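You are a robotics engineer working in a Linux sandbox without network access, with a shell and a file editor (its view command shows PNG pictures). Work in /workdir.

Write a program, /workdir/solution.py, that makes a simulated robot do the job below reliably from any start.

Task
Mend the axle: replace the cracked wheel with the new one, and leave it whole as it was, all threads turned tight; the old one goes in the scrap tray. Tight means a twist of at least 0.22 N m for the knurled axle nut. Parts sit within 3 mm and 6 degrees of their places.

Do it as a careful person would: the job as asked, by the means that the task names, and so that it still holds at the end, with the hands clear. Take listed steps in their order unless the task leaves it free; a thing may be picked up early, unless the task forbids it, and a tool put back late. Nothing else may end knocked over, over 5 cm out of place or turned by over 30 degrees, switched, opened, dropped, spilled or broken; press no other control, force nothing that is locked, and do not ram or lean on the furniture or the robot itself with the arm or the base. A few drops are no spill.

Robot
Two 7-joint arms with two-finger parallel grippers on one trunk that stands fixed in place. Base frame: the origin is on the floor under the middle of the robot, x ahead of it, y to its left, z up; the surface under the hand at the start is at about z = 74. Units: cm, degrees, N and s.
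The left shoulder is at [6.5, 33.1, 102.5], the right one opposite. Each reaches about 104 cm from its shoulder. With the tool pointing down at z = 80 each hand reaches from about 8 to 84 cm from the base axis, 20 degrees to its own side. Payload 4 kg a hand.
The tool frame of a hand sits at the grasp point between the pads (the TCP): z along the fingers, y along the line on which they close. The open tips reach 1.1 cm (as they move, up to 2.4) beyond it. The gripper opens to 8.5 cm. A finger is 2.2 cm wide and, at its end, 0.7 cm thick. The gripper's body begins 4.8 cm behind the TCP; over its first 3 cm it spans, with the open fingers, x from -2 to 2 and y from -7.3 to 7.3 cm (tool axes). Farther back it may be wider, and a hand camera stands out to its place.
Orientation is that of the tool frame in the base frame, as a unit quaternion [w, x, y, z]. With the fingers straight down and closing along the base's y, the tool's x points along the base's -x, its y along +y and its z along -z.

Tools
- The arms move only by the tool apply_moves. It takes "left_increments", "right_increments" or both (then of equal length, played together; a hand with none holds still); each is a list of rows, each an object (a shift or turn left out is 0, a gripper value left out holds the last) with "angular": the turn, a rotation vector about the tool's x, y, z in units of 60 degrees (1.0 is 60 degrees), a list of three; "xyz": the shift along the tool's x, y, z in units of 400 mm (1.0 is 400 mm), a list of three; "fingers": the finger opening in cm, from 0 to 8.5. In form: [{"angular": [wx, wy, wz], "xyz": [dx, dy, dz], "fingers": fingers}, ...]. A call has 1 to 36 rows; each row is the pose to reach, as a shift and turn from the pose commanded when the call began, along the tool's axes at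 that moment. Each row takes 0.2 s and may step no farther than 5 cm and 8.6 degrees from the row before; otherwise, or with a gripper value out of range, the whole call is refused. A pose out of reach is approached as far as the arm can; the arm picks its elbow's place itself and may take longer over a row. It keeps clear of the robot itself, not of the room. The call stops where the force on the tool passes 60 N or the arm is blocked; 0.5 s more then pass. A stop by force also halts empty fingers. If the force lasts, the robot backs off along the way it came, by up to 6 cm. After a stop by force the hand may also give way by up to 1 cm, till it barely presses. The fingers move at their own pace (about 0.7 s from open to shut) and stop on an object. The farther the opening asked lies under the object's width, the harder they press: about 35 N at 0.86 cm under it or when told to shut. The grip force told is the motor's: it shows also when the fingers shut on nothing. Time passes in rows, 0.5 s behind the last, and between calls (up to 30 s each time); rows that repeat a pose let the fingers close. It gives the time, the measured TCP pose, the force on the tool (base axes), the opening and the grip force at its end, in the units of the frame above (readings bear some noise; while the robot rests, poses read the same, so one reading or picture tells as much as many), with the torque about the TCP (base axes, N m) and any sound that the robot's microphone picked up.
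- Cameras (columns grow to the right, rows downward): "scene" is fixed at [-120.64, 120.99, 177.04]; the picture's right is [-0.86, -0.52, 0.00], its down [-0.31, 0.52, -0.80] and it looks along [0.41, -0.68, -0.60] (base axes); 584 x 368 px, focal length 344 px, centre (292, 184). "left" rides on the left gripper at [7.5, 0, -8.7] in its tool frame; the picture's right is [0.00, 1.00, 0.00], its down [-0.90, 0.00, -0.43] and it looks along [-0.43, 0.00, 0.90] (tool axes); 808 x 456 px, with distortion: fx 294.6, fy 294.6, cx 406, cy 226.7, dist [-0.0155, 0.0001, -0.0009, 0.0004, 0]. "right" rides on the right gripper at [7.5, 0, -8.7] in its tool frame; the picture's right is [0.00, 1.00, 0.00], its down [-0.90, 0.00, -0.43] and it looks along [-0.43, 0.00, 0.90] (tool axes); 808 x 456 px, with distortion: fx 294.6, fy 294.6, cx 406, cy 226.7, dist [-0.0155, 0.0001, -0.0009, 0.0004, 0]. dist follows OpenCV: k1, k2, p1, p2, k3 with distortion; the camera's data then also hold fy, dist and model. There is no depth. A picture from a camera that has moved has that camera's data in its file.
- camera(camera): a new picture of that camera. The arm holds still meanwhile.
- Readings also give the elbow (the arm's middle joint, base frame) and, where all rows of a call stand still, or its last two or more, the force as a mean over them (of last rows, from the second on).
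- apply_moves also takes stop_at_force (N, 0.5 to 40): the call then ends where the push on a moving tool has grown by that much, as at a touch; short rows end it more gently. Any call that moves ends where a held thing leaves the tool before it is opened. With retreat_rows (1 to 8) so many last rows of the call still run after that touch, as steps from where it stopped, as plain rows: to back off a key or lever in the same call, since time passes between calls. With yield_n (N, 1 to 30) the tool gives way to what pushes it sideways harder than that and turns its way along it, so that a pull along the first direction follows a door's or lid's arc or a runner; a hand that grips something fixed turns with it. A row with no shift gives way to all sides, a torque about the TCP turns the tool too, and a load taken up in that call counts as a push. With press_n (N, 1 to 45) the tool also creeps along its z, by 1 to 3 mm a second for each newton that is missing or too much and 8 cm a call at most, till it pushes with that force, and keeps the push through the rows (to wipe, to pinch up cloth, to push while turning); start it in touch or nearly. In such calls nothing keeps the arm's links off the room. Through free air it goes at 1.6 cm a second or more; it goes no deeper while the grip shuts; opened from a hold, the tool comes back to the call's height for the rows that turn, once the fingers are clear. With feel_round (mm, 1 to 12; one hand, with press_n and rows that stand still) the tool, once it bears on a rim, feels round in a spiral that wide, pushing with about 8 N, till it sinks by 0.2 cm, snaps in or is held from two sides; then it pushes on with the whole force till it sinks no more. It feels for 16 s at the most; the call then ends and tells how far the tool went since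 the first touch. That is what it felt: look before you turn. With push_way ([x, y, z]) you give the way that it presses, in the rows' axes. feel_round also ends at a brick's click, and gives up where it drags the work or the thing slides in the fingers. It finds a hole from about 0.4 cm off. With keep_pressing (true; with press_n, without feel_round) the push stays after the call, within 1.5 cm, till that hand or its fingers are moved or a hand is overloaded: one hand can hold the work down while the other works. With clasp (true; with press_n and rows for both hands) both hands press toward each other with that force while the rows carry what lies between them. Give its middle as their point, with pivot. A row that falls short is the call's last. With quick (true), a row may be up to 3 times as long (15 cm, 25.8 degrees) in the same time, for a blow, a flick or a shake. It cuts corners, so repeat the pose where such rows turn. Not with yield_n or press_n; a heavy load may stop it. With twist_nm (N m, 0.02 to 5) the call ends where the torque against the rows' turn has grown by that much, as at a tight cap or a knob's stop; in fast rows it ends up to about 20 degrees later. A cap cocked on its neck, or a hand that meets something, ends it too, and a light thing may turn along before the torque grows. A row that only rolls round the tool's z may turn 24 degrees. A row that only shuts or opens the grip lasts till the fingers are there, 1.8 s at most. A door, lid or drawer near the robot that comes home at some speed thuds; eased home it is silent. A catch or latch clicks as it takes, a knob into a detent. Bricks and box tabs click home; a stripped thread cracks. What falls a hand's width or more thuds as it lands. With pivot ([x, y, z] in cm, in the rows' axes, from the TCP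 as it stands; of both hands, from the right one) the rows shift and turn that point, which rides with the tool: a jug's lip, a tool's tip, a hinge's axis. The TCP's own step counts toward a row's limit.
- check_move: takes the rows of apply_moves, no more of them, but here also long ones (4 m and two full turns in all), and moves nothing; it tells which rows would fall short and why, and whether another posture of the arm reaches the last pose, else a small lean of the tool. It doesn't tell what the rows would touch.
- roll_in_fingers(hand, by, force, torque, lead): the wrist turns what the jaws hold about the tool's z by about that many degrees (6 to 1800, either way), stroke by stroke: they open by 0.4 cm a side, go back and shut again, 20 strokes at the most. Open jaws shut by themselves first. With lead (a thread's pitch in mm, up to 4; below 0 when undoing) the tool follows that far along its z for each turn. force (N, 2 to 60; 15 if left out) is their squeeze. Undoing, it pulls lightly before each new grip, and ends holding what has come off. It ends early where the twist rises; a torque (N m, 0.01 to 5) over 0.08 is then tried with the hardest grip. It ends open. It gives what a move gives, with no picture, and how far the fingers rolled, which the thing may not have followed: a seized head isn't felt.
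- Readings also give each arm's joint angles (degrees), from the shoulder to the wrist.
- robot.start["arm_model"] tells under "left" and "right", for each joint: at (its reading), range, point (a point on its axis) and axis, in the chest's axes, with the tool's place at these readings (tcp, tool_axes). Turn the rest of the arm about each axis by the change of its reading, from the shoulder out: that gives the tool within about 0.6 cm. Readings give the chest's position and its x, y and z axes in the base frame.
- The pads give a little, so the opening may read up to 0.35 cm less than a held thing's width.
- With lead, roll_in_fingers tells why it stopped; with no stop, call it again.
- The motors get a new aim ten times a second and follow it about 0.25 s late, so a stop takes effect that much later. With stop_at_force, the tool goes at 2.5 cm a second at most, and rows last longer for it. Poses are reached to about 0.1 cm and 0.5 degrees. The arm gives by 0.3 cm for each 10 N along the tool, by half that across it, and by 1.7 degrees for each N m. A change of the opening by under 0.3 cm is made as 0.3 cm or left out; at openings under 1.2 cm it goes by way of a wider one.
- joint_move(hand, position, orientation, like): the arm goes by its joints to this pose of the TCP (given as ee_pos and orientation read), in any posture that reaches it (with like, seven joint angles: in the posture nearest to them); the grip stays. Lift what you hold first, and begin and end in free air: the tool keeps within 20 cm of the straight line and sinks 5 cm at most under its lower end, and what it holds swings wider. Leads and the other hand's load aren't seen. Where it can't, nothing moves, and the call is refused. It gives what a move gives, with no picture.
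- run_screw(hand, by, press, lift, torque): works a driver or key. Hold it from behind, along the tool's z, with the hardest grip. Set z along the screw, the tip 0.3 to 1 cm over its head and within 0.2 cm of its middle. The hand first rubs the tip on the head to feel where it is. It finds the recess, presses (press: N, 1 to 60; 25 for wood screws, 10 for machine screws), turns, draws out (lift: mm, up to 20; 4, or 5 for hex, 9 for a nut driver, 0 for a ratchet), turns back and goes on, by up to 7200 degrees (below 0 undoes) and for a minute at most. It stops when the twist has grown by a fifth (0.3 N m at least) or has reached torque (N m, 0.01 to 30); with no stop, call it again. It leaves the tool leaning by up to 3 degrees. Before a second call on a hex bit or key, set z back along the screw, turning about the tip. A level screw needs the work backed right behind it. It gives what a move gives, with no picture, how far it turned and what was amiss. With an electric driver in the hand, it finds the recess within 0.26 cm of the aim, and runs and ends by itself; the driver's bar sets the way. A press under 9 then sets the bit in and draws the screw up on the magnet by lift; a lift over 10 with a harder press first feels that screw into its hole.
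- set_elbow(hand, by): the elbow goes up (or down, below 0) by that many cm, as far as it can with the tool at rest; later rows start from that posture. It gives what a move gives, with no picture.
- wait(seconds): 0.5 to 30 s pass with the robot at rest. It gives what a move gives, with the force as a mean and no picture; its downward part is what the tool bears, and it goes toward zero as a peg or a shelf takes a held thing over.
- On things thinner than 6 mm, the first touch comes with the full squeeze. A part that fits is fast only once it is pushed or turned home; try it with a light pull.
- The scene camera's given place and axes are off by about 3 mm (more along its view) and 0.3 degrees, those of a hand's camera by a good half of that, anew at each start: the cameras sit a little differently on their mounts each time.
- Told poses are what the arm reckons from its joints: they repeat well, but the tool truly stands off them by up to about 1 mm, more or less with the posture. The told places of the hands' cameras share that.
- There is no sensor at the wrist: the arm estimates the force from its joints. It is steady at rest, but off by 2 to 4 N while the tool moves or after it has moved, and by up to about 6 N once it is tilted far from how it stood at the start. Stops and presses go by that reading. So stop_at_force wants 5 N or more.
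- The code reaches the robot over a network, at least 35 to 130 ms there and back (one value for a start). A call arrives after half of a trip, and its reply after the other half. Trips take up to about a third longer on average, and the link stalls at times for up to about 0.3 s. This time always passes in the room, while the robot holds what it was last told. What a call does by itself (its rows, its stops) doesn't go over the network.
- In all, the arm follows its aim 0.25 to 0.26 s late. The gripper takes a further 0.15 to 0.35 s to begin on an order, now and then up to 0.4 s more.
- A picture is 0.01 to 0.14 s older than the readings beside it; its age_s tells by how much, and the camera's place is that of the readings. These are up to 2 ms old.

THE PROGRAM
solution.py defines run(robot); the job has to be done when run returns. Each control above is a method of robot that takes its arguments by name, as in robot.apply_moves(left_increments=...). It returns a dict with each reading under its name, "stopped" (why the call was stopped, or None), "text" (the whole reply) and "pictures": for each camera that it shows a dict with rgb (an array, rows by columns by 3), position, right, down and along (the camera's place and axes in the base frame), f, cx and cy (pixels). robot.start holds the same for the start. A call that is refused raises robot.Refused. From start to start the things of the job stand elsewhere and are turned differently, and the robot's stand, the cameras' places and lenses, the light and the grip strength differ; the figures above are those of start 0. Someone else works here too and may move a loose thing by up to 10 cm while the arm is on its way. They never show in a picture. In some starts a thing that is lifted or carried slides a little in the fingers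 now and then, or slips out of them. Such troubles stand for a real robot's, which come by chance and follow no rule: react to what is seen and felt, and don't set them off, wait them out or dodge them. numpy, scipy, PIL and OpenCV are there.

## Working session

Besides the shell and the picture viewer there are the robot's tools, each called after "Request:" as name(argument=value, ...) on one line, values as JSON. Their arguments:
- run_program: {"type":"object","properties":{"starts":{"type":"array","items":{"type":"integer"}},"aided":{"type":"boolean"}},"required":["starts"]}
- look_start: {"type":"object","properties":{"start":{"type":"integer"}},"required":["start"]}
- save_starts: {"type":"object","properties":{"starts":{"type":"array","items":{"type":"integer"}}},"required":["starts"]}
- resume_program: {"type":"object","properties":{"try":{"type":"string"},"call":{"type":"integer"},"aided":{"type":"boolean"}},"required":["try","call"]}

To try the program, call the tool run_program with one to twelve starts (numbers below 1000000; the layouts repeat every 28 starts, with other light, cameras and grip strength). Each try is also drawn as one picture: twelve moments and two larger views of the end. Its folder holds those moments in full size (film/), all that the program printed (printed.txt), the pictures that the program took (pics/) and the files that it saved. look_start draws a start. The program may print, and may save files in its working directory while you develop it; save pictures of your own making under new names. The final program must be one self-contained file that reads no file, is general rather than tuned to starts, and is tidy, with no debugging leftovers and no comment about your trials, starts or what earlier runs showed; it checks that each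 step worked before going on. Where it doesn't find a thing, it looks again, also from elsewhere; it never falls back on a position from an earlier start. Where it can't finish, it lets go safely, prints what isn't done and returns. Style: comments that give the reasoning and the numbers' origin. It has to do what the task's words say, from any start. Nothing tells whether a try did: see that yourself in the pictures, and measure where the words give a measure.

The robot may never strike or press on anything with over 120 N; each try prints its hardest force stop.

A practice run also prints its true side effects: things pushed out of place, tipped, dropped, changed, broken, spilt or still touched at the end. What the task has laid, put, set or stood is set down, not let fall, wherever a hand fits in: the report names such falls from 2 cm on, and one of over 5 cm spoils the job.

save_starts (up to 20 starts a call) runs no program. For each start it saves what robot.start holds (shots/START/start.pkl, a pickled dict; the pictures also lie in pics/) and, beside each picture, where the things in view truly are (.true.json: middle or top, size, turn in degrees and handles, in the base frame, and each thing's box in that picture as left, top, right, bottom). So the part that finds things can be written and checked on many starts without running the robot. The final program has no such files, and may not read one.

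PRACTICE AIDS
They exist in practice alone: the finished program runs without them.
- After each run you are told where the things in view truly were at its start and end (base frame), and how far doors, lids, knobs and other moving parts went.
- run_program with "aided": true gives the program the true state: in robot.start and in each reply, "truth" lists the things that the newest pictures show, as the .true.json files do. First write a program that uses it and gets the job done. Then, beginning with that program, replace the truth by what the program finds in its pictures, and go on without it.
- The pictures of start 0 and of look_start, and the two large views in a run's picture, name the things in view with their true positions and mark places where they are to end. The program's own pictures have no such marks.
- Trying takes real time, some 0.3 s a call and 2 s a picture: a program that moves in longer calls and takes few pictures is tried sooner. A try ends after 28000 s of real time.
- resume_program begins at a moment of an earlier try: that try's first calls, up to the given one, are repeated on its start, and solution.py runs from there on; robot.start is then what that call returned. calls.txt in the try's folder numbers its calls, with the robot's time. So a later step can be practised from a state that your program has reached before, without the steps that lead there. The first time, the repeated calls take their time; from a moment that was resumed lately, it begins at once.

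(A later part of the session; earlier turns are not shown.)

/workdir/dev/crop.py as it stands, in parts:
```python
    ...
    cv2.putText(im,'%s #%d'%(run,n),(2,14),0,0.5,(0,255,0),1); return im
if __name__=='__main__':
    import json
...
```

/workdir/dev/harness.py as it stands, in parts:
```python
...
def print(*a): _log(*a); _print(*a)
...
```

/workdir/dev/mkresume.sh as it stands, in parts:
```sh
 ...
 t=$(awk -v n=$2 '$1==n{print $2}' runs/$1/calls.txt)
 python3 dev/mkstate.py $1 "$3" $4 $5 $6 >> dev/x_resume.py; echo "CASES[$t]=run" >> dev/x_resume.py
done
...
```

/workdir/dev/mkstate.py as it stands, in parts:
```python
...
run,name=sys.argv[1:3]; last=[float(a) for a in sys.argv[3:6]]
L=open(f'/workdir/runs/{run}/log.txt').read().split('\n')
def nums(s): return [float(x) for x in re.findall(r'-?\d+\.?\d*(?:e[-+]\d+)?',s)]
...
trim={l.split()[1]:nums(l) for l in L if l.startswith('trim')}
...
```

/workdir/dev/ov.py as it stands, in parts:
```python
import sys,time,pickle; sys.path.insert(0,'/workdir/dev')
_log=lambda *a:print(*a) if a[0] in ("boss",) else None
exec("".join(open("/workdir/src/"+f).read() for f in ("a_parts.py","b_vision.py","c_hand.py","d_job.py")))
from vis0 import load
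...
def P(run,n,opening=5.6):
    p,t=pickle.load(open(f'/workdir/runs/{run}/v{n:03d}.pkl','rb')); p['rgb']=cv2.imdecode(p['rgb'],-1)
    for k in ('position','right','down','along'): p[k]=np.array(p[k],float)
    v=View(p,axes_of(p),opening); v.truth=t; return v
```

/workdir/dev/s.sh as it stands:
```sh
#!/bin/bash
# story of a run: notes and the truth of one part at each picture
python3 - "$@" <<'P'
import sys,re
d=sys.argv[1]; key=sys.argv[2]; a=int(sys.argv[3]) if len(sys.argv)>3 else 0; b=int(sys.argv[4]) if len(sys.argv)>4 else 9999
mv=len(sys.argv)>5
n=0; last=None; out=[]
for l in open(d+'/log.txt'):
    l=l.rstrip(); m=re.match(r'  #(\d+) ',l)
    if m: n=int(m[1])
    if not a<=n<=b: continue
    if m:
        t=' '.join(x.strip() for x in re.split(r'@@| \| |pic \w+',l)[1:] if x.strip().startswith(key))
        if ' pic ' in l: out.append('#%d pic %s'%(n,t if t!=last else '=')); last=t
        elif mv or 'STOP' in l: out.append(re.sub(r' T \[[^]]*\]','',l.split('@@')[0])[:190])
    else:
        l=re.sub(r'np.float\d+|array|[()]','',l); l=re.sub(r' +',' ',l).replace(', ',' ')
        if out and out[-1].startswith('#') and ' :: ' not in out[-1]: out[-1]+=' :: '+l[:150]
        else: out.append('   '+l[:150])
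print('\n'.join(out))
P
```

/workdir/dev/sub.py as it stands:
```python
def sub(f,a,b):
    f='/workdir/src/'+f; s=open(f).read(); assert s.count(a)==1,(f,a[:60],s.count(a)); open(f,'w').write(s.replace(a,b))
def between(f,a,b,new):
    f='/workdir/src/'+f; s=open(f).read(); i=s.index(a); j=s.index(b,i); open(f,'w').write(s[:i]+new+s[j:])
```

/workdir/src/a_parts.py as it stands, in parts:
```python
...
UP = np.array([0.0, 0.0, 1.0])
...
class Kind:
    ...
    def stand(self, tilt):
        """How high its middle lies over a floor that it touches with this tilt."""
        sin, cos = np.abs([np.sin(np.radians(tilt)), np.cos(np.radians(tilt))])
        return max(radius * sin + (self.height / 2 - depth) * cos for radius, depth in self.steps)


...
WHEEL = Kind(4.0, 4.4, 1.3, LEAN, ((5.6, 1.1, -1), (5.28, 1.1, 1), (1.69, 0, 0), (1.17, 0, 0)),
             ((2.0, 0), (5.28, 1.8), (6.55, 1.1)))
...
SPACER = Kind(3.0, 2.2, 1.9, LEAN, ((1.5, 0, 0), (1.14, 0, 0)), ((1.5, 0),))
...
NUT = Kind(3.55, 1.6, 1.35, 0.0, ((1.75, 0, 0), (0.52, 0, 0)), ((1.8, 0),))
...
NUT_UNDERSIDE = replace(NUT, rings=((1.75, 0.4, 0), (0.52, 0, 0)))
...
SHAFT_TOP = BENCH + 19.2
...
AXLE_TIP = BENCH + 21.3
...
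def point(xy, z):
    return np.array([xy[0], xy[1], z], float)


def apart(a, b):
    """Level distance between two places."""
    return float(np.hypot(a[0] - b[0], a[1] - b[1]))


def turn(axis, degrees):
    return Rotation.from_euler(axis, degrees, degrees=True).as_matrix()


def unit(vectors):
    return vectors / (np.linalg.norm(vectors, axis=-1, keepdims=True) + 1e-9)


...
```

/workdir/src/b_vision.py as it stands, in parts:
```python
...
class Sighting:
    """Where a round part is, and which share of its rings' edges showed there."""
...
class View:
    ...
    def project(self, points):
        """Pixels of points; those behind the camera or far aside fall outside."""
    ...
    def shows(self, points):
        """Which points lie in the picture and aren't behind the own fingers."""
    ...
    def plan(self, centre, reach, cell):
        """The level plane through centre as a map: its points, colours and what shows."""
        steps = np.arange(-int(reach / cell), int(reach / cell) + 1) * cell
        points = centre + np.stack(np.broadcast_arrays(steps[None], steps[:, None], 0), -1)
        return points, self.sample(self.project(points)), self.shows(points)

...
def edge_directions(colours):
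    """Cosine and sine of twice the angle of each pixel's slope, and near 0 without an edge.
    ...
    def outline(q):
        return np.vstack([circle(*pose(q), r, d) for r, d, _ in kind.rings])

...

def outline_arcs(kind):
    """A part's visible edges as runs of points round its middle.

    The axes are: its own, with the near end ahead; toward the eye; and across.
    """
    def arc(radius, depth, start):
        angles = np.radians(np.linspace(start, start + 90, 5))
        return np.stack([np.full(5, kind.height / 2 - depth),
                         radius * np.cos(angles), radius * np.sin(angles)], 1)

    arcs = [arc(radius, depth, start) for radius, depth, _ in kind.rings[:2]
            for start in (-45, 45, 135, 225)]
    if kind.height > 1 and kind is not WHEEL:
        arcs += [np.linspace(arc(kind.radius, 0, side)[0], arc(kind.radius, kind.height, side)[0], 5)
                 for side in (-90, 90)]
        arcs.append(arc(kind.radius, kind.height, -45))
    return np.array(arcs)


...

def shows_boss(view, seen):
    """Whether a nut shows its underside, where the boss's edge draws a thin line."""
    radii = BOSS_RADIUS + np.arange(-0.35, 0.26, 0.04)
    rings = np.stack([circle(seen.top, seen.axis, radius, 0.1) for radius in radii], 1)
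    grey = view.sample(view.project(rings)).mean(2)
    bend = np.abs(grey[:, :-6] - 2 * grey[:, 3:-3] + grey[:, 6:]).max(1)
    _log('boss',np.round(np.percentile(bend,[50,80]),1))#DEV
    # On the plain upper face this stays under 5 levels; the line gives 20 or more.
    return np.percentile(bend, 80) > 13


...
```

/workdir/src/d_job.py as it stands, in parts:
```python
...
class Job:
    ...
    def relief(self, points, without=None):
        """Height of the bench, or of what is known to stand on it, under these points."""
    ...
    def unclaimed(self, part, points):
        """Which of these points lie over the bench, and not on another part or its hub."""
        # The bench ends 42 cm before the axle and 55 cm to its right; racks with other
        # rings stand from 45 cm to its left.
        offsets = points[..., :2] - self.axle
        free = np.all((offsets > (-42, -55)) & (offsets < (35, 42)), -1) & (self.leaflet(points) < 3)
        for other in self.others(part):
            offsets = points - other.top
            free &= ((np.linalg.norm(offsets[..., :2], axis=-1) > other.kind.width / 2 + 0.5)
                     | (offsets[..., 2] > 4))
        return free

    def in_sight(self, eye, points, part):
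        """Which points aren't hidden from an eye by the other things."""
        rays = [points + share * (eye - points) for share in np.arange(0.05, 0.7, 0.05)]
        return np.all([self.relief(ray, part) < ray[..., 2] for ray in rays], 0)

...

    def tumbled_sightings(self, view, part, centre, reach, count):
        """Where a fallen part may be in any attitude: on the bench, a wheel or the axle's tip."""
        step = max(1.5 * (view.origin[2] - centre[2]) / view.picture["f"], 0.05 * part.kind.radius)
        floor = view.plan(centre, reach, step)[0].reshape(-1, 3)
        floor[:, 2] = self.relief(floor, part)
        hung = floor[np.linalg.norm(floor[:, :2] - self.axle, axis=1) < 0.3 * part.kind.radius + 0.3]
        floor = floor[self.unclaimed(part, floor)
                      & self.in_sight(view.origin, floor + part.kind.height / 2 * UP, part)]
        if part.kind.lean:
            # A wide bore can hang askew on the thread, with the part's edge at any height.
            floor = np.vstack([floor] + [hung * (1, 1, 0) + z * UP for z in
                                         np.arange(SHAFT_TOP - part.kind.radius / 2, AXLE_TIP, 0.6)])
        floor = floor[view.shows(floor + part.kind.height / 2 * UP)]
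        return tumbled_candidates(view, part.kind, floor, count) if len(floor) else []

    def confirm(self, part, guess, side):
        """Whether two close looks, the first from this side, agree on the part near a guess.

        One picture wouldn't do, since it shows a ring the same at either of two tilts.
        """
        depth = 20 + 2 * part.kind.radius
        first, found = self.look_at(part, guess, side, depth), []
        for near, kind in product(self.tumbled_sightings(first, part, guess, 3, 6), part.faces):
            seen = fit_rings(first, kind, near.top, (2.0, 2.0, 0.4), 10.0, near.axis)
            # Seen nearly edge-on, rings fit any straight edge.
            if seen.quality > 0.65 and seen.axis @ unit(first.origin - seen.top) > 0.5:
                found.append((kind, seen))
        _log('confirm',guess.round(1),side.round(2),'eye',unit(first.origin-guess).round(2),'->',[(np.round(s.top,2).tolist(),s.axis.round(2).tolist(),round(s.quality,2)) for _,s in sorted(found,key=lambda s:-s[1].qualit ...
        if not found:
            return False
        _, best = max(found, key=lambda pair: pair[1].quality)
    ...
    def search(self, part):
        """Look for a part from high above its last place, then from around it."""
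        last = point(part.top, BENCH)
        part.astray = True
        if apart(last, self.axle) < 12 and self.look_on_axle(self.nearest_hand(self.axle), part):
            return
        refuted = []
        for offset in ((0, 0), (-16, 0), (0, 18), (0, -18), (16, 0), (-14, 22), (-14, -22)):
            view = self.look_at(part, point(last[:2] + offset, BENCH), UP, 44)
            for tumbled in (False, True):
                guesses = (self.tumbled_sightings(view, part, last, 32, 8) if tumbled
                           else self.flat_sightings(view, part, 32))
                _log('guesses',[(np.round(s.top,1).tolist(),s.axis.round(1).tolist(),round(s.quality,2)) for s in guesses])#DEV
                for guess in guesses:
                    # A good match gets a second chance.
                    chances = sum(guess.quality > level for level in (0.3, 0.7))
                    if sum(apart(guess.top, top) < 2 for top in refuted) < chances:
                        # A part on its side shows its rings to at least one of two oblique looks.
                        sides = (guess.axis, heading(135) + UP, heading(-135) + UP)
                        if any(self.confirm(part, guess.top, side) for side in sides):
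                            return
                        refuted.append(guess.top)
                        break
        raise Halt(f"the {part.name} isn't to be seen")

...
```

Request:
resume_program(try="runs/024_start104", call=146, aided=true)

```text
start 104: the program ran to its end; ended at 442 s after 30 calls; force stops 0; side effects: none; picture: runs/026_start104/film.png
truly, at the start (base frame, cm): wheel middle [60.0, -3.0, 77.8], turned -90.0 degrees; wheel middle [65.4, 33.2, 76.2], turned -119.0 degrees; wheel middle [60.0, -3.0, 91.0], turned -90.0 degrees; brass axle washer middle [60.0, -3.0, 93.4], turned -90.0 degrees; knurled axle nut middle [60.0, -3.0, 94.5], turned -90.0 degrees; cracked wheel middle [60.0, -3.0, 84.4], turned -90.0 degrees; scrap tray top [83.4, -27.1, 74.4], turned -95.0 degrees
truly, at the end (base frame, cm): wheel middle [60.0, -3.0, 77.8], turned -90.0 degrees; wheel middle [65.4, 33.2, 76.2], turned -119.0 degrees; wheel middle [60.0, -3.0, 91.0], turned -89.0 degrees; brass axle washer middle [35.0, -7.0, 74.2], turned -41.0 degrees; knurled axle nut middle [50.2, -26.8, 74.8], turned -166.0 degrees; cracked wheel middle [60.0, -3.0, 84.4], turned -89.0 degrees; scrap tray top [83.4, -27.1, 74.4], turned -95.0 degrees; blue clutch puck middle [55.5, 50.3, 75.9], turned -180.0 degrees; red clutch puck middle [55.5, 55.1, 75.9], turned -180.0 degrees; blue clutch puck middle [55.5, 45.5, 75.9], turned -180.0 degrees; blue clutch puck middle [55.5, 59.9, 75.9], turned -180.0 degrees; red clutch puck middle [55.5, 64.7, 75.9], turned -180.0 degrees; red clutch puck middle [55.5, 69.5, 75.9], turned -180.0 degrees; knurled clutch nut middle [66.0, 58.0, 74.8], turned -90.0 degrees; stepped steel collar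 middle [66.0, 69.0, 74.9], turned -90.0 degrees
recovered
calls 30 real 30
```

Request:
resume_program(try="runs/024_start111", call=236, aided=true)

```text
start 111: the program ran to its end; ended at 770 s after 86 calls; force stops 0; side effects: none; picture: runs/027_start111/film.png
truly, at the start (base frame, cm): wheel middle [60.0, 2.0, 77.8], turned -90.0 degrees; wheel middle [59.8, 20.1, 76.2], turned -9.0 degrees; wheel middle [60.0, 2.0, 91.0], turned -90.0 degrees; brass axle washer middle [60.0, 2.0, 93.4], turned -90.0 degrees; knurled axle nut middle [60.0, 2.0, 94.5], turned -90.0 degrees; cracked wheel middle [60.0, 2.0, 84.4], turned -90.0 degrees; scrap tray top [74.1, -30.9, 74.4], turned -98.0 degrees
truly, at the end (base frame, cm): wheel middle [60.0, 2.0, 77.8], turned -90.0 degrees; wheel middle [59.8, 20.1, 76.2], turned -9.0 degrees; wheel middle [50.2, -19.1, 76.2], turned -68.0 degrees; brass axle washer middle [42.9, 20.6, 74.2], turned 96.0 degrees; knurled axle nut middle [40.1, 7.6, 74.8], turned -109.0 degrees; cracked wheel middle [60.0, 2.0, 84.4], turned -89.0 degrees; scrap tray top [74.1, -30.9, 74.4], turned -98.0 degrees; scrap tray middle [74.1, -30.9, 75.4], turned -98.0 degrees
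recovered
calls 86 real 134
```

Request:
resume_program(try="runs/024_start127", call=444, aided=true)

```text
start 127: the program ran to its end; ended at 1196 s after 97 calls; force stops 0; side effects: none; picture: runs/028_start127/film.png
truly, at the start (base frame, cm): wheel middle [60.0, -3.0, 77.8], turned -90.0 degrees; wheel middle [68.4, 14.6, 76.2], turned -143.0 degrees; wheel middle [60.0, -3.0, 91.0], turned -90.0 degrees; knurled axle nut middle [60.0, -3.0, 94.5], turned -90.0 degrees; cracked wheel middle [60.0, -3.0, 84.4], turned -90.0 degrees; scrap tray top [61.3, -32.3, 74.4], turned -114.0 degrees
truly, at the end (base frame, cm): wheel middle [60.0, -3.0, 77.8], turned -90.0 degrees; axle spacer middle [60.0, -3.0, 81.1], turned -90.0 degrees; wheel middle [68.4, 14.6, 76.2], turned -143.0 degrees; axle spacer middle [63.8, -3.5, 86.3], turned 52.0 degrees; wheel middle [28.5, 30.1, 76.2], turned -4.0 degrees; brass axle washer middle [43.0, 9.0, 74.2], turned 176.0 degrees; knurled axle nut middle [41.3, -0.7, 74.8], turned -157.0 degrees; cracked wheel middle [60.0, -3.0, 84.4], turned -90.0 degrees; scrap tray top [61.3, -32.3, 74.4], turned -114.0 degrees; blue clutch puck middle [55.5, 50.3, 75.9], turned -180.0 degrees; red clutch puck middle [55.5, 55.1, 75.9], turned -180.0 degrees; blue clutch puck middle [55.5, 45.5, 75.9], turned -180.0 degrees; blue clutch puck middle [55.5, 59.9, 75.9], turned -180.0 degrees; red clutch puck middle [55.5, 64.7, 75.9], turned -180.0 degrees; red clutch puck middle [55.5, 69.5, 75.9], turned -180.0 degrees; scrap tray middle [61.3, -32.3, 75.4], turned -114.0 degrees
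HALT the upper spacer isn't to be seen
calls 97 real 130
```

Request:
resume_program(try="runs/024_start135", call=57, aided=true)

```text
start 135: the program ran to its end; ended at 443 s after 108 calls; force stops 0; side effects: none; picture: runs/029_start135/film.png
truly, at the start (base frame, cm): wheel middle [60.0, 2.0, 77.8], turned -90.0 degrees; wheel middle [61.3, 25.9, 76.2], turned 63.0 degrees; wheel middle [60.0, 2.0, 91.0], turned -90.0 degrees; brass axle washer middle [60.0, 2.0, 93.4], turned -90.0 degrees; knurled axle nut middle [60.0, 2.0, 94.5], turned -90.0 degrees; cracked wheel middle [60.0, 2.0, 84.4], turned -90.0 degrees; scrap tray top [64.3, -27.2, 74.4], turned -85.0 degrees
truly, at the end (base frame, cm): wheel middle [60.0, 2.0, 77.8], turned -90.0 degrees; wheel middle [61.3, 25.9, 76.2], turned 63.0 degrees; wheel middle [60.0, 2.0, 91.0], turned -89.0 degrees; knurled axle nut middle [35.7, 0.6, 74.8], turned -126.0 degrees; cracked wheel middle [60.0, 2.0, 84.4], turned -89.0 degrees; scrap tray top [64.3, -27.2, 74.4], turned -85.0 degrees; blue clutch puck middle [55.5, 50.5, 75.9], turned -180.0 degrees
nut: it slipped out of the fingers
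recovered
calls 108 real 119
```

Request:
resume_program(try="runs/024_start140", call=107, aided=true)

```text
start 140: the program ran to its end; ended at 313 s after 15 calls; force stops 0; side effects: none; picture: runs/030_start140/film.png
truly, at the start (base frame, cm): wheel middle [60.0, 17.0, 77.8], turned -90.0 degrees; wheel middle [50.6, 36.4, 76.2], turned 62.0 degrees; wheel middle [60.0, 17.0, 91.0], turned -90.0 degrees; brass axle washer middle [60.0, 17.0, 93.4], turned -90.0 degrees; knurled axle nut middle [60.0, 17.0, 94.5], turned -90.0 degrees; cracked wheel middle [60.0, 17.0, 84.4], turned -90.0 degrees; scrap tray top [81.0, -13.6, 74.4], turned -117.0 degrees
truly, at the end (base frame, cm): wheel middle [60.0, 17.0, 77.8], turned -90.0 degrees; wheel middle [50.6, 36.4, 76.2], turned 62.0 degrees; wheel middle [60.0, 17.0, 91.0], turned -89.0 degrees; brass axle washer middle [40.3, 19.8, 74.2], turned -111.0 degrees; knurled axle nut middle [37.0, 5.9, 74.8], turned -117.0 degrees; cracked wheel middle [60.0, 17.0, 84.4], turned -90.0 degrees; scrap tray top [81.0, -13.6, 74.4], turned -117.0 degrees; blue clutch puck middle [55.5, 65.5, 75.9], turned -180.0 degrees; blue clutch puck middle [55.5, 70.3, 75.9], turned -180.0 degrees; red clutch puck middle [55.5, 75.1, 75.9], turned -180.0 degrees; blue clutch puck middle [55.5, 79.9, 75.9], turned -180.0 degrees
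recovered
calls 15 real 12
```

```bash
cd /workdir; dev/s.sh runs/028_start127 spacer 0 200 | cut -c1-260; echo; dev/s.sh runs/027_start111 wheel 0 200 | sed 's/wheel \[60.0, 2.0, 77.8\] t0//; s/wheel \[59.8, 20.1, 76.2\] t0//' | cut -c1-230; echo;  dev/s.sh runs/029_start135 nut 0 200 | cut -c1-230
```

```text
#3 pic spacer [63.8, -3.5, 86.3] t90 :: axle fits [[0.02 -0.01 3.32] 0.58 [0.01 -0.02 0.32] 0.58 [0.03 -0.02 3.59] 0.54 [0.02 -0.02 3.19] 0.54]
   on axle upper spacer None
#5 pic = :: flat upper spacer [[61.37 -2.38 76.2] 0.6 0.0 [69.35 15.67 76.2] 0.58 0.0 [69.36 15.82 76.2] 0.55 0.0]
   guesses []
   guesses [[59.8 -3.1 94.6] [0.0 0.0 1.0] 0.64 [59.8 -3.4 95.1] [0.3 -0.7 0.7] 0.63 [59.7 -3.4 95.1] [-0.3 -0.4 0.9] 0.6 [59.7 -3.3 95.8] [-0.3 0.7 0.7]
#7 pic = :: confirm [59.8 -3.1 94.6] [0. 0. 1.] eye [-0.04 -0. 1. ] -> [[60.02 -3.05 95.65] [-0.2 0.73 0.66] 0.71 [59.87 -2.83 94.73] [0.17 0.35 0.92] 0.69 [59.89
#9 pic = :: agreed [59.84 -2.8 94.66] [0.17 0.36 0.92] 0.22 level [59.44 -3.12 97.5 ] 0.21
#11 pic = :: confirm [59.8 -3.1 94.6] [-0.71 0.71 1. ] eye [-0.41 0.58 0.71] -> []
#13 pic = :: confirm [59.8 -3.1 94.6] [-0.71 -0.71 1. ] eye [-0.52 -0.45 0.73] -> [[61.37 -6.75 87.13] [-0.2 -0.84 0.5] 0.73 [60.79 -6.46 87.25] [-0.71 -0.56 0.43]
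#15 pic = :: agreed [60.78 -6.49 87.24] [-0.7 -0.57 0.43] 0.5 level [61.51 -5.9 87. ] 0.41
#17 pic = :: flat upper spacer [[42.9 8.72 76.2] 0.77 0.1 [42.95 8.65 76.2] 0.69 0.1 [42.95 8.64 76.2] 0.68 0.1 [65.9 -2.43 76.2] 0.58 0.1]
   guesses []
   guesses [[28.7 25.7 77.9] [-0.2 -0.9 -0.5] 0.47 [61.0 -5.8 87.3] [0.1 0.2 1.0] 0.38 [32.3 26.2 79.3] [0.3 -0.4 0.9] 0.38 [32.4 26.4 79.0] [0.2 -0.9 0.
#20 pic = :: confirm [28.7 25.7 77.9] [-0.15 -0.85 -0.5 ] eye [-0.21 -0.44 0.87] -> [[30.66 26.53 79.23] [-0.05 -0.7 0.71] 0.75 [30.86 26.77 79.37] [-0.39 -0.32 0.
#25 pic = :: agreed [30.91 26.75 79.39] [-0.41 -0.31 0.86] 0.53 level [31.29 27.11 78.8 ] 0.32
#28 pic = :: confirm [28.7 25.7 77.9] [-0.71 0.71 1. ] eye [-0.21 0.11 0.97] -> []
#33 pic = :: confirm [28.7 25.7 77.9] [-0.71 -0.71 1. ] eye [-0.29 -0.64 0.71] -> []
#36 pic = :: flat upper spacer [[68.43 14.47 76.2] 0.59 0.0 [68.6 14.93 76.2] 0.57 0.0 [69.51 14.55 76.2] 0.84 0.1 [69.48 14.45 76.2] 0.78 0.1 [68.57 14.36 76.2] 0
   guesses []
   guesses [[58.0 1.2 87.5] [0.0 0.5 0.9] 0.51 [62.6 1.1 87.5] [0.5 0.0 0.9] 0.49 [58.0 1.1 87.3] [0.3 0.0 1.0] 0.49 [62.5 0.9 87.0] [0.0 0.0 1.0] 0.47 [
#38 pic = :: confirm [58. 1.2 87.5] [0. 0.5 0.87] eye [0.02 0.41 0.91] -> []
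#40 pic = :: confirm [58. 1.2 87.5] [-0.71 0.71 1. ] eye [-0.34 0.57 0.74] -> []
#42 pic = :: confirm [58. 1.2 87.5] [-0.71 -0.71 1. ] eye [-0.43 -0.56 0.71] -> [[56.67 -1.31 87.54] [-0.43 -0.28 0.86] 0.69]
#47 pic = :: agreed [56.67 -1.28 87.56] [-0.42 -0.28 0.86] 0.37 level [57.15 -0.93 87. ] 0.4
#50 pic = :: flat upper spacer [[64.55 15.73 76.2] 0.7 0.0 [69.32 6.92 76.2] 0.55 0.0]
   guesses []
   guesses [[63.3 -3.8 87.3] [0.1 0.2 1.0] 0.52 [43.1 6.9 76.5] [-0.3 0.0 1.0] 0.51 [42.9 6.9 76.5] [0.3 0.0 1.0] 0.5 [43.1 6.4 76.7] [-0.3 -0.4 0.9] 0.4
#52 pic = :: confirm [63.3 -3.8 87.3] [0.13 0.22 0.97] eye [0.31 0.02 0.95] -> []
#54 pic = :: confirm [63.3 -3.8 87.3] [-0.71 0.71 1. ] eye [-0.39 0.59 0.71] -> [[63.11 -2.92 86.16] [-0.8 0.6 -0.03] 0.81 [63.08 -2.9 86.18] [-0.8 0.6 -0.02] 0.74
#57 pic = :: agreed [63.11 -2.93 86.13] [-0.78 0.62 -0.06] 0.6 level [64.04 -3.55 87. ] 0.53
#61 pic = :: confirm [63.3 -3.8 87.3] [-0.71 -0.71 1. ] eye [-0.53 -0.44 0.73] -> []
#64 pic = :: flat upper spacer [[59.69 0.78 76.2] 0.63 0.0 [68.36 15.67 76.2] 0.62 0.0 [59.79 0.97 76.2] 0.71 0.1 [68.23 16.02 76.2] 0.67 0.0 [59.52 -3.39 76.2] 0.
   guesses []
   guesses [[63.6 -0.3 87.2] [0.8 -0.3 0.5] 0.47 [63.8 -0.4 87.3] [-0.3 0.0 1.0] 0.45 [63.7 -3.3 87.3] [-0.1 -0.2 1.0] 0.42 [63.9 -3.3 87.3] [0.3 0.0 1.0
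#66 pic = :: confirm [63.6 -0.3 87.2] [ 0.81 -0.3 0.5 ] eye [ 0.53 -0.4 0.74] -> [[63.86 -0.75 86.33] [0.93 -0.37 0.02] 0.68 [64.62 -1.48 87.23] [0.86 -0.17 0.49] 
#70 pic = :: agreed [63.87 -0.74 86.39] [ 0.92 -0.38 0.01] 0.43 level [62.75 -0.4 87. ] 0.45
#73 pic = :: confirm [63.6 -0.3 87.2] [-0.71 0.71 1. ] eye [-0.42 0.57 0.71] -> [[63.13 -2.88 86.18] [-0.82 0.56 -0.06] 0.88 [61.71 1.62 87.07] [-0.04 -0.07 1.0] 0
#75 pic = :: agreed [63.15 -2.88 86.17] [-0.82 0.57 -0.05] 0.53 level [64.14 -3.5 87. ] 0.27
#78 pic = :: confirm [63.6 -0.3 87.2] [-0.71 -0.71 1. ] eye [-0.35 -0.57 0.74] -> []
#83 pic = :: flat upper spacer [[69.96 13.95 76.2] 0.72 0.0 [43.18 9.36 76.2] 0.72 0.0 [70.23 14.48 76.2] 0.67 0.0]
   guesses []
   guesses [[32.6 27.2 79.3] [0.3 -0.4 0.9] 0.36 [64.7 17.7 79.3] [-0.4 -0.3 0.9] 0.36 [63.6 14.2 79.3] [-0.4 0.2 0.9] 0.36 [65.1 18.0 79.1] [-0.3 0.0 1.
#86 pic = :: confirm [32.6 27.2 79.3] [ 0.25 -0.43 0.87] eye [ 0.36 -0.33 0.87] -> []
#90 pic = :: confirm [32.6 27.2 79.3] [-0.71 0.71 1. ] eye [-0.55 0.41 0.73] -> []
#93 pic spacer [60.0, -3.0, 81.1] t0 spacer [63.8, -3.5, 86.3] t90 :: confirm [32.6 27.2 79.3] [-0.71 -0.71 1. ] eye [-0.38 0.27 0.88] -> []
#97 pic = :: flat upper spacer [[69.49 16.62 76.2] 0.62 0.1 [69.77 17.01 76.2] 0.62 0.0 [70.01 16.55 76.2] 0.57 0.0 [69.6 16.46 76.2] 0.72 0.1 [70.15 17.36 76.2] 0
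   guesses []
   guesses [[63.5 -3.8 87.3] [0.1 0.2 1.0] 0.58 [63.2 -2.4 86.3] [-0.8 0.6 0.0] 0.57 [64.1 -4.8 86.3] [0.7 -0.7 -0.0] 0.48 [64.8 -4.1 86.3] [0.7 -0.7 -0.
   HALT the upper spacer isn't to be seen

#2 pic   wheel [60.8, 1.1, 95.7] t41 :: axle fits [[-0.0 -0.04 2.81] 0.29 [-0.0 0.0 5.03] 0.28 [0.0 -0.01 4.55] 0.28 [0.0 -0.01 4.74] 0.28]
   on axle top wheel None
#6 pic = :: flat top wheel []
   guesses []
   guesses [[61.0 0.1 99.3] [0.5 -0.5 0.7] 0.71 [60.0 1.5 97.2] [-0.9 0.0 0.5] 0.64 [58.4 -0.1 100.5] [-0.7 0.0 0.7] 0.53 [59.5 -1.2 100.5] [0.3 -0.7 0.7
#9 pic = :: confirm [61. 0.1 99.3] [ 0.5 -0.5 0.71] eye [-0.03 0. 1. ] -> []
#11 pic = :: confirm [61. 0.1 99.3] [-0.71 0.71 1. ] eye [-0.5 0.47 0.72] -> []
#13 pic = :: confirm [61. 0.1 99.3] [-0.71 -0.71 1. ] eye [-0.57 -0.35 0.74] -> []
#16 pic = :: flat top wheel []
   guesses []
   guesses [[67.8 -33.2 78.8] [0.0 0.0 1.0] 0.28 [55.3 -0.3 90.4] [0.1 -0.2 1.0] 0.23 [23.9 -18.3 80.1] [-0.4 0.2 0.9] 0.22 [56.7 17.2 81.5] [-0.3 0.0 1.
#19 pic = :: flat top wheel [[59.99 19.97 78.38] 0.79 2.1]
   guesses []
   guesses [[58.9 18.6 82.7] [0.0 0.5 0.9] 0.53 [58.8 18.3 83.6] [-0.5 0.5 0.7] 0.44 [59.3 15.9 83.6] [-0.7 0.0 0.7] 0.39 [60.2 15.4 81.5] [0.1 -0.2 1.0]
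#21 pic = :: confirm [58.9 18.6 82.7] [0. 0.5 0.87] eye [0.21 0.46 0.86] -> []
#23 pic = :: confirm [58.9 18.6 82.7] [-0.71 0.71 1. ] eye [-0.36 0.62 0.7 ] -> []
#25 pic = :: confirm [58.9 18.6 82.7] [-0.71 -0.71 1. ] eye [-0.45 -0.49 0.74] -> []
#29 pic = :: flat top wheel []
   guesses []
   guesses [[66.1 15.9 78.4] [0.0 0.0 1.0] 0.47 [68.9 16.1 81.0] [0.5 -0.5 0.7] 0.46 [61.2 1.3 96.1] [0.4 -0.3 0.9] 0.46 [62.6 5.1 90.9] [-0.3 -0.4 0.9] 
#32 pic = :: confirm [66.1 15.9 78.4] [0. 0. 1.] eye [-0.02 0.02 1. ] -> []
#35 pic = :: confirm [66.1 15.9 78.4] [-0.71 0.71 1. ] eye [-0.35 0.63 0.69] -> []
#38 pic = :: confirm [66.1 15.9 78.4] [-0.71 -0.71 1. ] eye [-0.46 -0.49 0.74] -> []
#42 pic = :: flat top wheel []
   guesses []
   guesses [[58.7 1.0 91.8] [0.5 0.5 0.7] 0.46 [60.7 -0.3 91.8] [0.5 0.5 0.7] 0.4 [51.2 3.4 81.3] [0.7 0.6 0.5] 0.38 [49.4 1.6 81.0] [-0.0 -0.7 0.7] 0.34
#45 pic = :: confirm [58.7 1. 91.8] [0.5 0.5 0.71] eye [0.17 0.49 0.86] -> []
#47 pic = :: confirm [58.7 1. 91.8] [-0.71 0.71 1. ] eye [-0.5 0.48 0.72] -> []
#49 pic = :: confirm [58.7 1. 91.8] [-0.71 -0.71 1. ] eye [-0.44 -0.56 0.71] -> []
#51 pic = :: flat top wheel [[59.83 20.11 78.12] 0.67 1.2]
   guesses []
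   guesses [[55.9 18.7 83.6] [-0.5 -0.5 0.7] 0.76 [56.3 19.7 82.7] [-0.4 0.2 0.9] 0.75 [55.4 19.5 83.9] [-0.9 0.0 0.5] 0.69 [57.3 19.1 82.7] [-0.0 -0.5 0
#53 pic = :: confirm [55.9 18.7 83.6] [-0.5 -0.5 0.71] eye [-0.46 -0.49 0.74] -> []
#55 pic = :: confirm [55.9 18.7 83.6] [-0.71 0.71 1. ] eye [-0.35 0.63 0.69] -> []
#57 pic = :: confirm [55.9 18.7 83.6] [-0.71 -0.71 1. ] eye [-0.46 -0.49 0.74] -> []
#61 pic = :: flat top wheel [[59.98 20.33 78.32] 0.72 1.1]
   guesses []
   guesses [[58.4 -0.8 89.7] [-0.3 0.0 1.0] 0.44 [58.2 -2.3 89.7] [0.1 -0.2 1.0] 0.38 [55.7 -4.0 91.6] [-0.4 -0.3 0.9] 0.36 [58.4 16.9 81.5] [-0.3 0.0 1.
#63 pic = :: confirm [58.2 -2.3 89.7] [ 0.13 -0.22 0.97] eye [ 0.32 -0.37 0.87] -> [[61.94 0.2 97.55] [0.48 -0.44 0.76] 0.82]
#66 pic = :: agreed [61.92 0.18 97.48] [ 0.46 -0.47 0.75] 0.79 level [60.83 1.26 93.2 ] 0.26
   lay_out left 0.47 [6.201e+01 8.000e-02 9.885e+01] [ 0. 0. -1.] [-0.72 -0.7 0. ] [5.6 41.29386180534315 [ 0.46499336 -0.46829091 0.75132203]]
#86 pic   wheel [50.2, -19.1, 76.2] t0 :: flat top wheel [[50.22 -19.01 78.41] 0.97 0.4]
   recovered

#3 pic nut [45.0, 19.9, 75.8] t90 :: flat nut [[63.54 26.56 75.6] 0.62 0.0 [62.47 25.89 75.6] 0.57 0.0 [63.21 25.6 75.6] 0.56 0.0 [62.95 26.81 75.6] 0.55 0.0 [45.79 20.11 75.6] 0.55 0.0 [
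   guesses []
   guesses [[60.5 28.4 78.4] [0.1 -1.0 -0.0] 0.38 [44.3 21.0 75.8] [-1.0 -0.1 -0.0] 0.38 [45.6 20.0 76.0] [0.3 0.0 1.0] 0.35 [45.6 21.1 75.6] [0.0 0.0 1.
#6 pic = :: confirm [60.5 28.4 78.4] [ 0.13 -0.99 -0. ] eye [-0.14 -0.69 0.71] -> []
#10 pic nut [45.0, 19.9, 75.8] t90 nut [66.0, 63.0, 74.8] t0 :: confirm [60.5 28.4 78.4] [-0.71 0.71 1. ] eye [-0.42 0.57 0.71] -> []
#14 pic nut [45.0, 19.9, 75.8] t90 :: confirm [60.5 28.4 78.4] [-0.71 -0.71 1. ] eye [-0.36 -0.56 0.74] -> []
#17 pic = :: flat nut [[63.45 25.93 75.6] 0.65 0.1 [63.83 26.8 75.6] 0.55 0.0 [64.59 26.25 75.6] 0.77 0.1 [64.0 26.06 75.6] 0.61 0.1]
   guesses [[64.6 26.2 75.6] [-0.0 -0.0 1.0] 0.77]
#20 pic nut [45.0, 19.9, 75.8] t90 nut [66.0, 63.0, 74.8] t0 :: confirm [64.6 26.2 75.6] [-0. -0. 1.] eye [-0.04 -0.01 1. ] -> []
#24 pic = :: confirm [64.6 26.2 75.6] [-0.71 0.71 1. ] eye [-0.45 0.56 0.7 ] -> []
#28 pic nut [45.0, 19.9, 75.8] t90 :: confirm [64.6 26.2 75.6] [-0.71 -0.71 1. ] eye [-0.38 -0.55 0.74] -> []
   guesses [[60.0 21.8 78.9] [-0.4 0.2 0.9] 0.4 [60.0 21.6 78.9] [-0.4 -0.3 0.9] 0.39 [59.9 21.8 79.0] [-0.8 -0.3 0.5] 0.39 [59.6 30.7 78.4] [-0.6 0.8 0.
#32 pic nut [45.0, 19.9, 75.8] t90 nut [66.0, 63.0, 74.8] t0 :: confirm [60. 21.8 78.9] [-0.43 0.25 0.87] eye [-0.4 0.33 0.86] -> []
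#36 pic = :: confirm [60. 21.8 78.9] [-0.71 0.71 1. ] eye [-0.35 0.62 0.7 ] -> []
#40 pic nut [45.0, 19.9, 75.8] t90 :: confirm [60. 21.8 78.9] [-0.71 -0.71 1. ] eye [-0.42 -0.52 0.74] -> []
#43 pic = :: flat nut [[45.73 19.64 75.6] 0.61 0.0 [62.62 25.39 75.6] 0.58 0.0 [63.1 24.37 75.6] 0.57 0.0 [63.26 25.53 75.6] 0.57 0.0 [62.95 25.21 75.6] 0.6 0.0 [6
   guesses []
   guesses [[44.3 21.9 75.8] [-1.0 -0.1 -0.0] 0.39 [60.4 27.6 79.0] [0.2 -0.9 0.5] 0.33 [44.3 21.0 75.8] [-1.0 -0.1 -0.0] 0.33 [60.8 29.5 78.4] [0.0 1.0 
#46 pic = :: confirm [44.3 21.9 75.8] [-0.99 -0.13 -0. ] eye [-0.6 -0.38 0.71] -> [[44.65 20.1 75.64] [-1.0 0.02 -0.04] 0.87 [44.21 19.86 76.19] [0.27 -0.4 0.87] 0
#50 pic = :: agreed [44.58 20.01 75.65] [-1. 0.03 -0.05] 0.83 level [45.39 19.99 75.6 ] 0.5
   boss [10.3 15.8]
   lay_out left 1.69 [47.27 19.88 76.84] [-0.42 0.02 -0.91] [-0.06 -1. 0. ] [5.15 62.353694495568774 [ 0.99850093 -0.02942657 0.04615165]]
  #63 t334 l n7  [38.26, -0.67, 83.45] F [-1.5, -0.5, 0.5] w 0.0 g 34.9 J [55, 47, -20, 141, 127, 71, -175] STOP stopped in row 6 (left hand): the held thing left the tool; the commanded pos
   nut: it slipped out of the fingers
#69 pic nut [33.4, 1.2, 74.8] t180 :: flat nut [[33.45 1.26 75.6] 1.0 0.0 [33.45 1.26 75.6] 1.0 0.0 [55.11 6.57 75.6] 0.73 0.0 [56.07 -20.6 75.6] 0.57 0.0 [33.43 1.28 75.6] 1.0 0.0 [33.43 
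   guesses [[33.5 1.3 75.6] [0.0 0.0 1.0] 1.0 [33.4 1.3 75.6] [0.0 0.0 1.0] 1.0 [33.4 1.3 75.6] [0.0 0.0 1.0] 1.0 [33.4 1.3 75.6] [0.0 0.0 1.0] 1.0 [33.4
#73 pic = :: confirm [33.5 1.3 75.6] [0. 0. 1.] eye [-0.01 0.04 1. ] -> [[33.51 1.19 75.85] [0.2 0.02 0.98] 0.94 [33.45 1.17 75.84] [-0.16 -0.12 0.98] 0.84 [33.44 
#77 pic = :: agreed [33.58 1.21 75.94] [-0.03 -0.01 1. ] 0.95 level [33.52 1.15 75.6 ] 0.93
   boss [ 29.1 104.6]
   lay_out left 13.93 [3.445e+01 5.000e-02 7.666e+01] [-0.27 0.32 -0.91] [-0.76 -0.65 0. ] [5.15 154.99950358284246 [-7.49548828e-05 -7.47334207e-05 -9.9
  #91 t402 l n13 {'stop_at_force': 6.0} [36.8, -0.14, 77.65] F [-0.9, 0.9, 0.6] w 3.55 g 43.1 J [89, 58, 20, 142, -36, -54, -31] STOP stopped in row 13 (left hand): the force on the tool cha
#97 pic nut [35.7, 0.6, 74.8] t0 :: flat nut [[35.68 0.74 75.6] 1.0 0.0 [56.04 -20.77 75.6] 0.55 0.0 [35.67 0.75 75.6] 1.0 0.0 [35.67 0.75 75.6] 1.0 0.0 [35.67 0.75 75.6] 1.0 0.0 [35.67 
   guesses [[35.7 0.7 75.6] [0.0 0.0 1.0] 1.0 [35.7 0.8 75.6] [0.0 -0.0 1.0] 1.0 [35.7 0.8 75.6] [0.0 -0.0 1.0] 1.0 [35.7 0.8 75.6] [0.0 -0.0 1.0] 1.0 [3
#101 pic = :: confirm [35.7 0.7 75.6] [0. 0. 1.] eye [-0.01 0.04 1. ] -> [[35.75 0.59 76.03] [0.07 -0.07 0.99] 1.0 [35.75 0.6 76.22] [0.01 0.02 1.0] 1.0 [35.75 0.61
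#105 pic = :: agreed [35.77 0.57 75.8 ] [ 0.01 -0.02 1. ] 1.0 level [35.73 0.57 75.6 ] 1.0
   boss [2.2 3.2]
   boss [1.9 2.4]
   recovered
```

```bash
cd /workdir; python3 - <<'E'
import sys; sys.path.insert(0,'/workdir/dev')
from sub import *
between('b_vision.py','def outline_arcs(kind):','def shows_boss(','''class Outline:
    """Tells how well a part's outline in any attitude matches the edges of a view."""

    def __init__(self, view, kind, near):
        self.view = view
        self.pixel = np.linalg.norm(near - view.origin) / view.picture["f"]
        edges = np.dstack(edge_directions(view.rgb))
        if kind is not WHEEL:
            # Ribs and hubs lie wholly in teal. Against the bench's grey, a worn wheel
            # has a fifth more green than red.
            red, green, _ = np.moveaxis(view.rgb / np.median(view.rgb, (0, 1)), -1, 0)
            edges[cv2.erode(np.uint8(green > 1.1 * red), np.ones((5, 5))) > 0] = 0
        # The blur makes up for the steps of the attitudes, which matter more for a large part.
        self.edges = cv2.GaussianBlur(edges, (0, 0), max(0.8, 0.035 * kind.radius / self.pixel))

        # Runs of points round its middle: along its axis, toward the eye, and across.
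        def arc(radius, depth, start):
            angles = np.radians(np.linspace(start, start + 90, 5))
            return np.stack([np.full(5, kind.height / 2 - depth),
                             radius * np.cos(angles), radius * np.sin(angles)], 1)

        arcs = [arc(radius, depth, start) for radius, depth, _ in kind.rings[:2]
                for start in (-45, 45, 135, 225)]
        if kind in (NUT, SPACER):
            wall = kind.height - (NUT_UNDERSIDE.rings[0][1] / 2 if kind is NUT else 0.0)
            arcs += [np.linspace(arc(kind.radius, 0, side)[0], arc(kind.radius, wall, side)[0], 5)
                     for side in (-90, 90)]
            arcs.append(arc(kind.radius, wall, -45))
        self.arcs = np.array(arcs)

    def promise(self, middles, radius):
        """A quick measure: how many edges round these places run all ways."""
        window = (2 * int(1.1 * radius / self.pixel) + 3,) * 2
        curved = (cv2.blur(np.linalg.norm(self.edges, axis=2), window)
                  - np.linalg.norm(cv2.blur(self.edges, window), axis=2))
        return cv2.remap(curved, self.view.project(middles[:, None]).astype(np.float32), None,
                         cv2.INTER_NEAREST)[:, 0]

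    def match(self, middles, axes):
        eye = unit(self.view.origin - middles)
        facing = (eye * axes).sum(1, keepdims=True)
        near = np.sign(facing) * axes
        across = unit(np.cross(near, eye))
        frames = np.stack([near, np.cross(across, near), across], 1)
        runs = self.view.project(middles[:, None] + self.arcs.reshape(-1, 3) @ frames)
        runs = runs.astype(np.float32).reshape(len(middles), -1, 5, 2)
        at = ((runs[:, :, 1:] + runs[:, :, :-1]) / 2).reshape(len(middles), -1, 2)
        dx, dy = np.moveaxis(np.diff(runs, axis=2).reshape(at.shape), -1, 0)
        cos2, sin2 = np.moveaxis(cv2.remap(self.edges, at, None, cv2.INTER_LINEAR), -1, 0)
        along = ((dy * dy - dx * dx) * cos2 - 2 * dx * dy * sin2) / (dx * dx + dy * dy + 0.05)
        # Roots of the arcs' matches favour an outline that shows all round.
        roots = np.sqrt(np.maximum(along.reshape(len(middles), -1, 4).mean(2), 0))
        # Seen edge-on, the rings fit any straight edge, and the wall has to tell.
        share = np.clip(2 * np.abs(facing[:, 0]) - 0.4, 0.0, 1.0)
        wall = roots[:, 8:].min(1) if len(self.arcs) > 8 else 0.0
        return roots.mean(1) * (share * roots[:, :8].mean(1) + (1 - share) * wall)


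def tumbled_candidates(views, kind, floor, count):
    """The best matches of a part that rests in any attitude on one of the floor's points."""
    outlines = [Outline(view, kind, np.median(floor, 0)) for view in views]

    def match(middles, axes):
        return np.mean([outline.match(middles, axes) for outline in outlines], 0)

    promise = sum(outline.promise(floor + kind.height / 2 * UP, kind.radius) for outline in outlines)
    floor = floor[np.argsort(-promise)[:4000 // len(views)]]
    found = []
    for tilt, ways in ((0, 1), (15, 6), (30, 12), (45, 16), (60, 18), (90, 24)):
        middles = floor + kind.stand(tilt) * UP
        for azimuth in np.arange(ways) * (180 if tilt == 90 else 360) / ways:
            axis = turn("z", azimuth) @ turn("y", tilt) @ UP
            scores = match(middles, axis)
            found += [(scores[i], middles[i], axis) for i in np.argsort(-scores)[:8]]
    best = []
    for score, middle, axis in sorted(found, key=lambda f: -f[0]):
        if len(best) < count and all(apart(middle, other) > kind.radius / 4 or abs(axis @ way) < 0.9
                                     for _, other, way in best):
            best.append((score, middle, axis))
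    results = []
    jolts = np.random.default_rng(0).normal(size=(2, 300, 3)) * (np.arange(300) > 0)[:, None]
    for score, middle, axis in best:
        # With several views, a climb to the best match tells the height and the tilt too.
        for size in 0.1 * 0.75 ** np.arange(8) if len(views) > 1 else ():
            middles, axes = middle + size * kind.radius * jolts[0], unit(axis + 1.5 * size * jolts[1])
            scores = match(middles, axes)
            score, middle, axis = (values[np.argmax(scores)] for values in (scores, middles, axes))
        # Its top is taken to be the end that shows best.
        axis = axis * np.sign(max((axis @ unit(view.origin - middle) for view in views), key=abs))
        results.append(Sighting(middle + axis * kind.height / 2, axis, float(score)))
    return sorted(results, key=lambda s: -s.quality)


''')
f='d_job.py'
between(f,'    def tumbled_sightings(self','    def confirm(self','''    def tumbled_sightings(self, views, part, centre, reach, count):
        """Where a fallen part may be in any attitude: on the bench, a wheel or the axle's tip."""
        kind, view = part.kind, views[0]
        step = max(1.5 * (view.origin[2] - centre[2]) / view.picture["f"], 0.05 * kind.radius)
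        floor = view.plan(centre, reach, step)[0].reshape(-1, 3)
        floor[:, 2] = self.relief(floor, part)
        hung = floor[np.linalg.norm(floor[:, :2] - self.axle, axis=1) < 0.2 * kind.radius + 0.4]
        floor = floor[self.unclaimed(part, floor)
                      & self.in_sight(view.origin, floor + kind.height / 2 * UP, part)]
        if kind.lean:
            # A wide bore can hang askew on the thread, with the part's edge at any height.
            floor = np.vstack([floor] + [hung * (1, 1, 0) + z * UP for z in
                                         np.arange(SHAFT_TOP - kind.radius / 2, AXLE_TIP, 0.6)])
        floor = floor[view.shows(floor + kind.height / 2 * UP)]
        return tumbled_candidates(views, kind, floor, count) if len(floor) else []

''')
sub(f,'self.tumbled_sightings(first, part','self.tumbled_sightings([first], part')
sub(f,'self.tumbled_sightings(view, part, last','self.tumbled_sightings([view], part, last')
sub(f,'''other.kind.width / 2 + 0.5)''','''other.kind.width / 2 + 0.7)''')
E
cat > dev/t_joint.py <<'E'
import sys,re,subprocess,types; sys.path.insert(0,'/workdir/dev')
from ov import *
import ov
def state(src,name):
    code=subprocess.check_output(['python3','dev/mkstate.py',src,name,'0','0','0'],text=True).split('    try:')[0]+'    return job,part\n'
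    st={f'{s}_{k}':v for s in('left','right') for k,v in dict(ee_pos=[0,0,0],orientation=[1,0,0,0],gripper_width=5,torque=[0,0,0]).items()}
    g=dict(vars(ov)); exec(code,g); return g['run'](types.SimpleNamespace(start=st))
def views_of(run,job):
    n=0; side=None; G=[]; W=[]
    for l in open(f'runs/{run}/log.txt'):
        m=re.match(r'  #(\d+) pic (\w+)',l)
        if m: n=int(m[1]); side=m[2]
        def V():
            v=P(run,n); v.origin=v.origin+v.tool_axes@getattr(job,side).trim[1]; return n,v
        if l.startswith('confirm'):
            g=tuple(float(x) for x in l.split('[')[1].split(']')[0].split())
            if not G or G[-1][0]!=g: G.append((g,[]))
            G[-1][1].append(V())
        if l.startswith('guesses') and (not W or W[-1][0]!=n): W.append(V())
    return G,W
def show(S): return ' '.join('%s%s %.2f'%(np.round(s.top,1).tolist(),np.round(s.axis,1).tolist(),s.quality) for s in S).replace(', ',' ')
if __name__=='__main__':
  for src,run,name,last in (('024_start127','028_start127','upper spacer',(60,-4)),('024_start111','027_start111','top wheel',(55,-8)),('024_start135','029_start135','nut',(42,20))):
    if len(sys.argv)>2 and sys.argv[2] not in run: continue
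    job,part=state(src,name); G,W=views_of(run,job); print('==',run)
    if 'w' in sys.argv[1]:
      for n,v in W[:7]:
        t=time.time(); S=job.tumbled_sightings([v],part,point(last,74),32,8); print('wide',n,'%.1fs'%(time.time()-t),show(S[:4]))
    if 'c' in sys.argv[1]:
      for g,vs in G:
        if len(vs)<3: continue
        t=time.time(); S=job.tumbled_sightings([v for _,v in vs],part,np.array(g),3,4); print(g,[n for n,_ in vs],'%.1fs'%(time.time()-t),show(S[:2]))
E
python3 dev/t_joint.py wc
```

```text
== 028_start127Traceback (most recent call last):
  File "/workdir/dev/t_joint.py", line 28, in <module>
    t=time.time(); S=job.tumbled_sightings([v],part,point(last,74),32,8); print('wide',n,'%.1fs'%(time.time()-t),show(S[:4]))
                     ~~~~~~~~~~~~~~~~~~~~~^^^^^^^^^^^^^^^^^^^^^^^^^^^^^^
  File "<string>", line 1055, in tumbled_sightings
  File "<string>", line 406, in tumbled_candidates
  File "<string>", line 406, in <genexpr>
  File "<string>", line 376, in promise
cv2.error: OpenCV(4.12.0) /io/opencv/modules/imgproc/src/imgwarp.cpp:1713: error: (-215:Assertion failed) dst.cols < SHRT_MAX && dst.rows < SHRT_MAX && src.cols < SHRT_MAX && src.rows < SHRT_MAX in function 'remap'
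```

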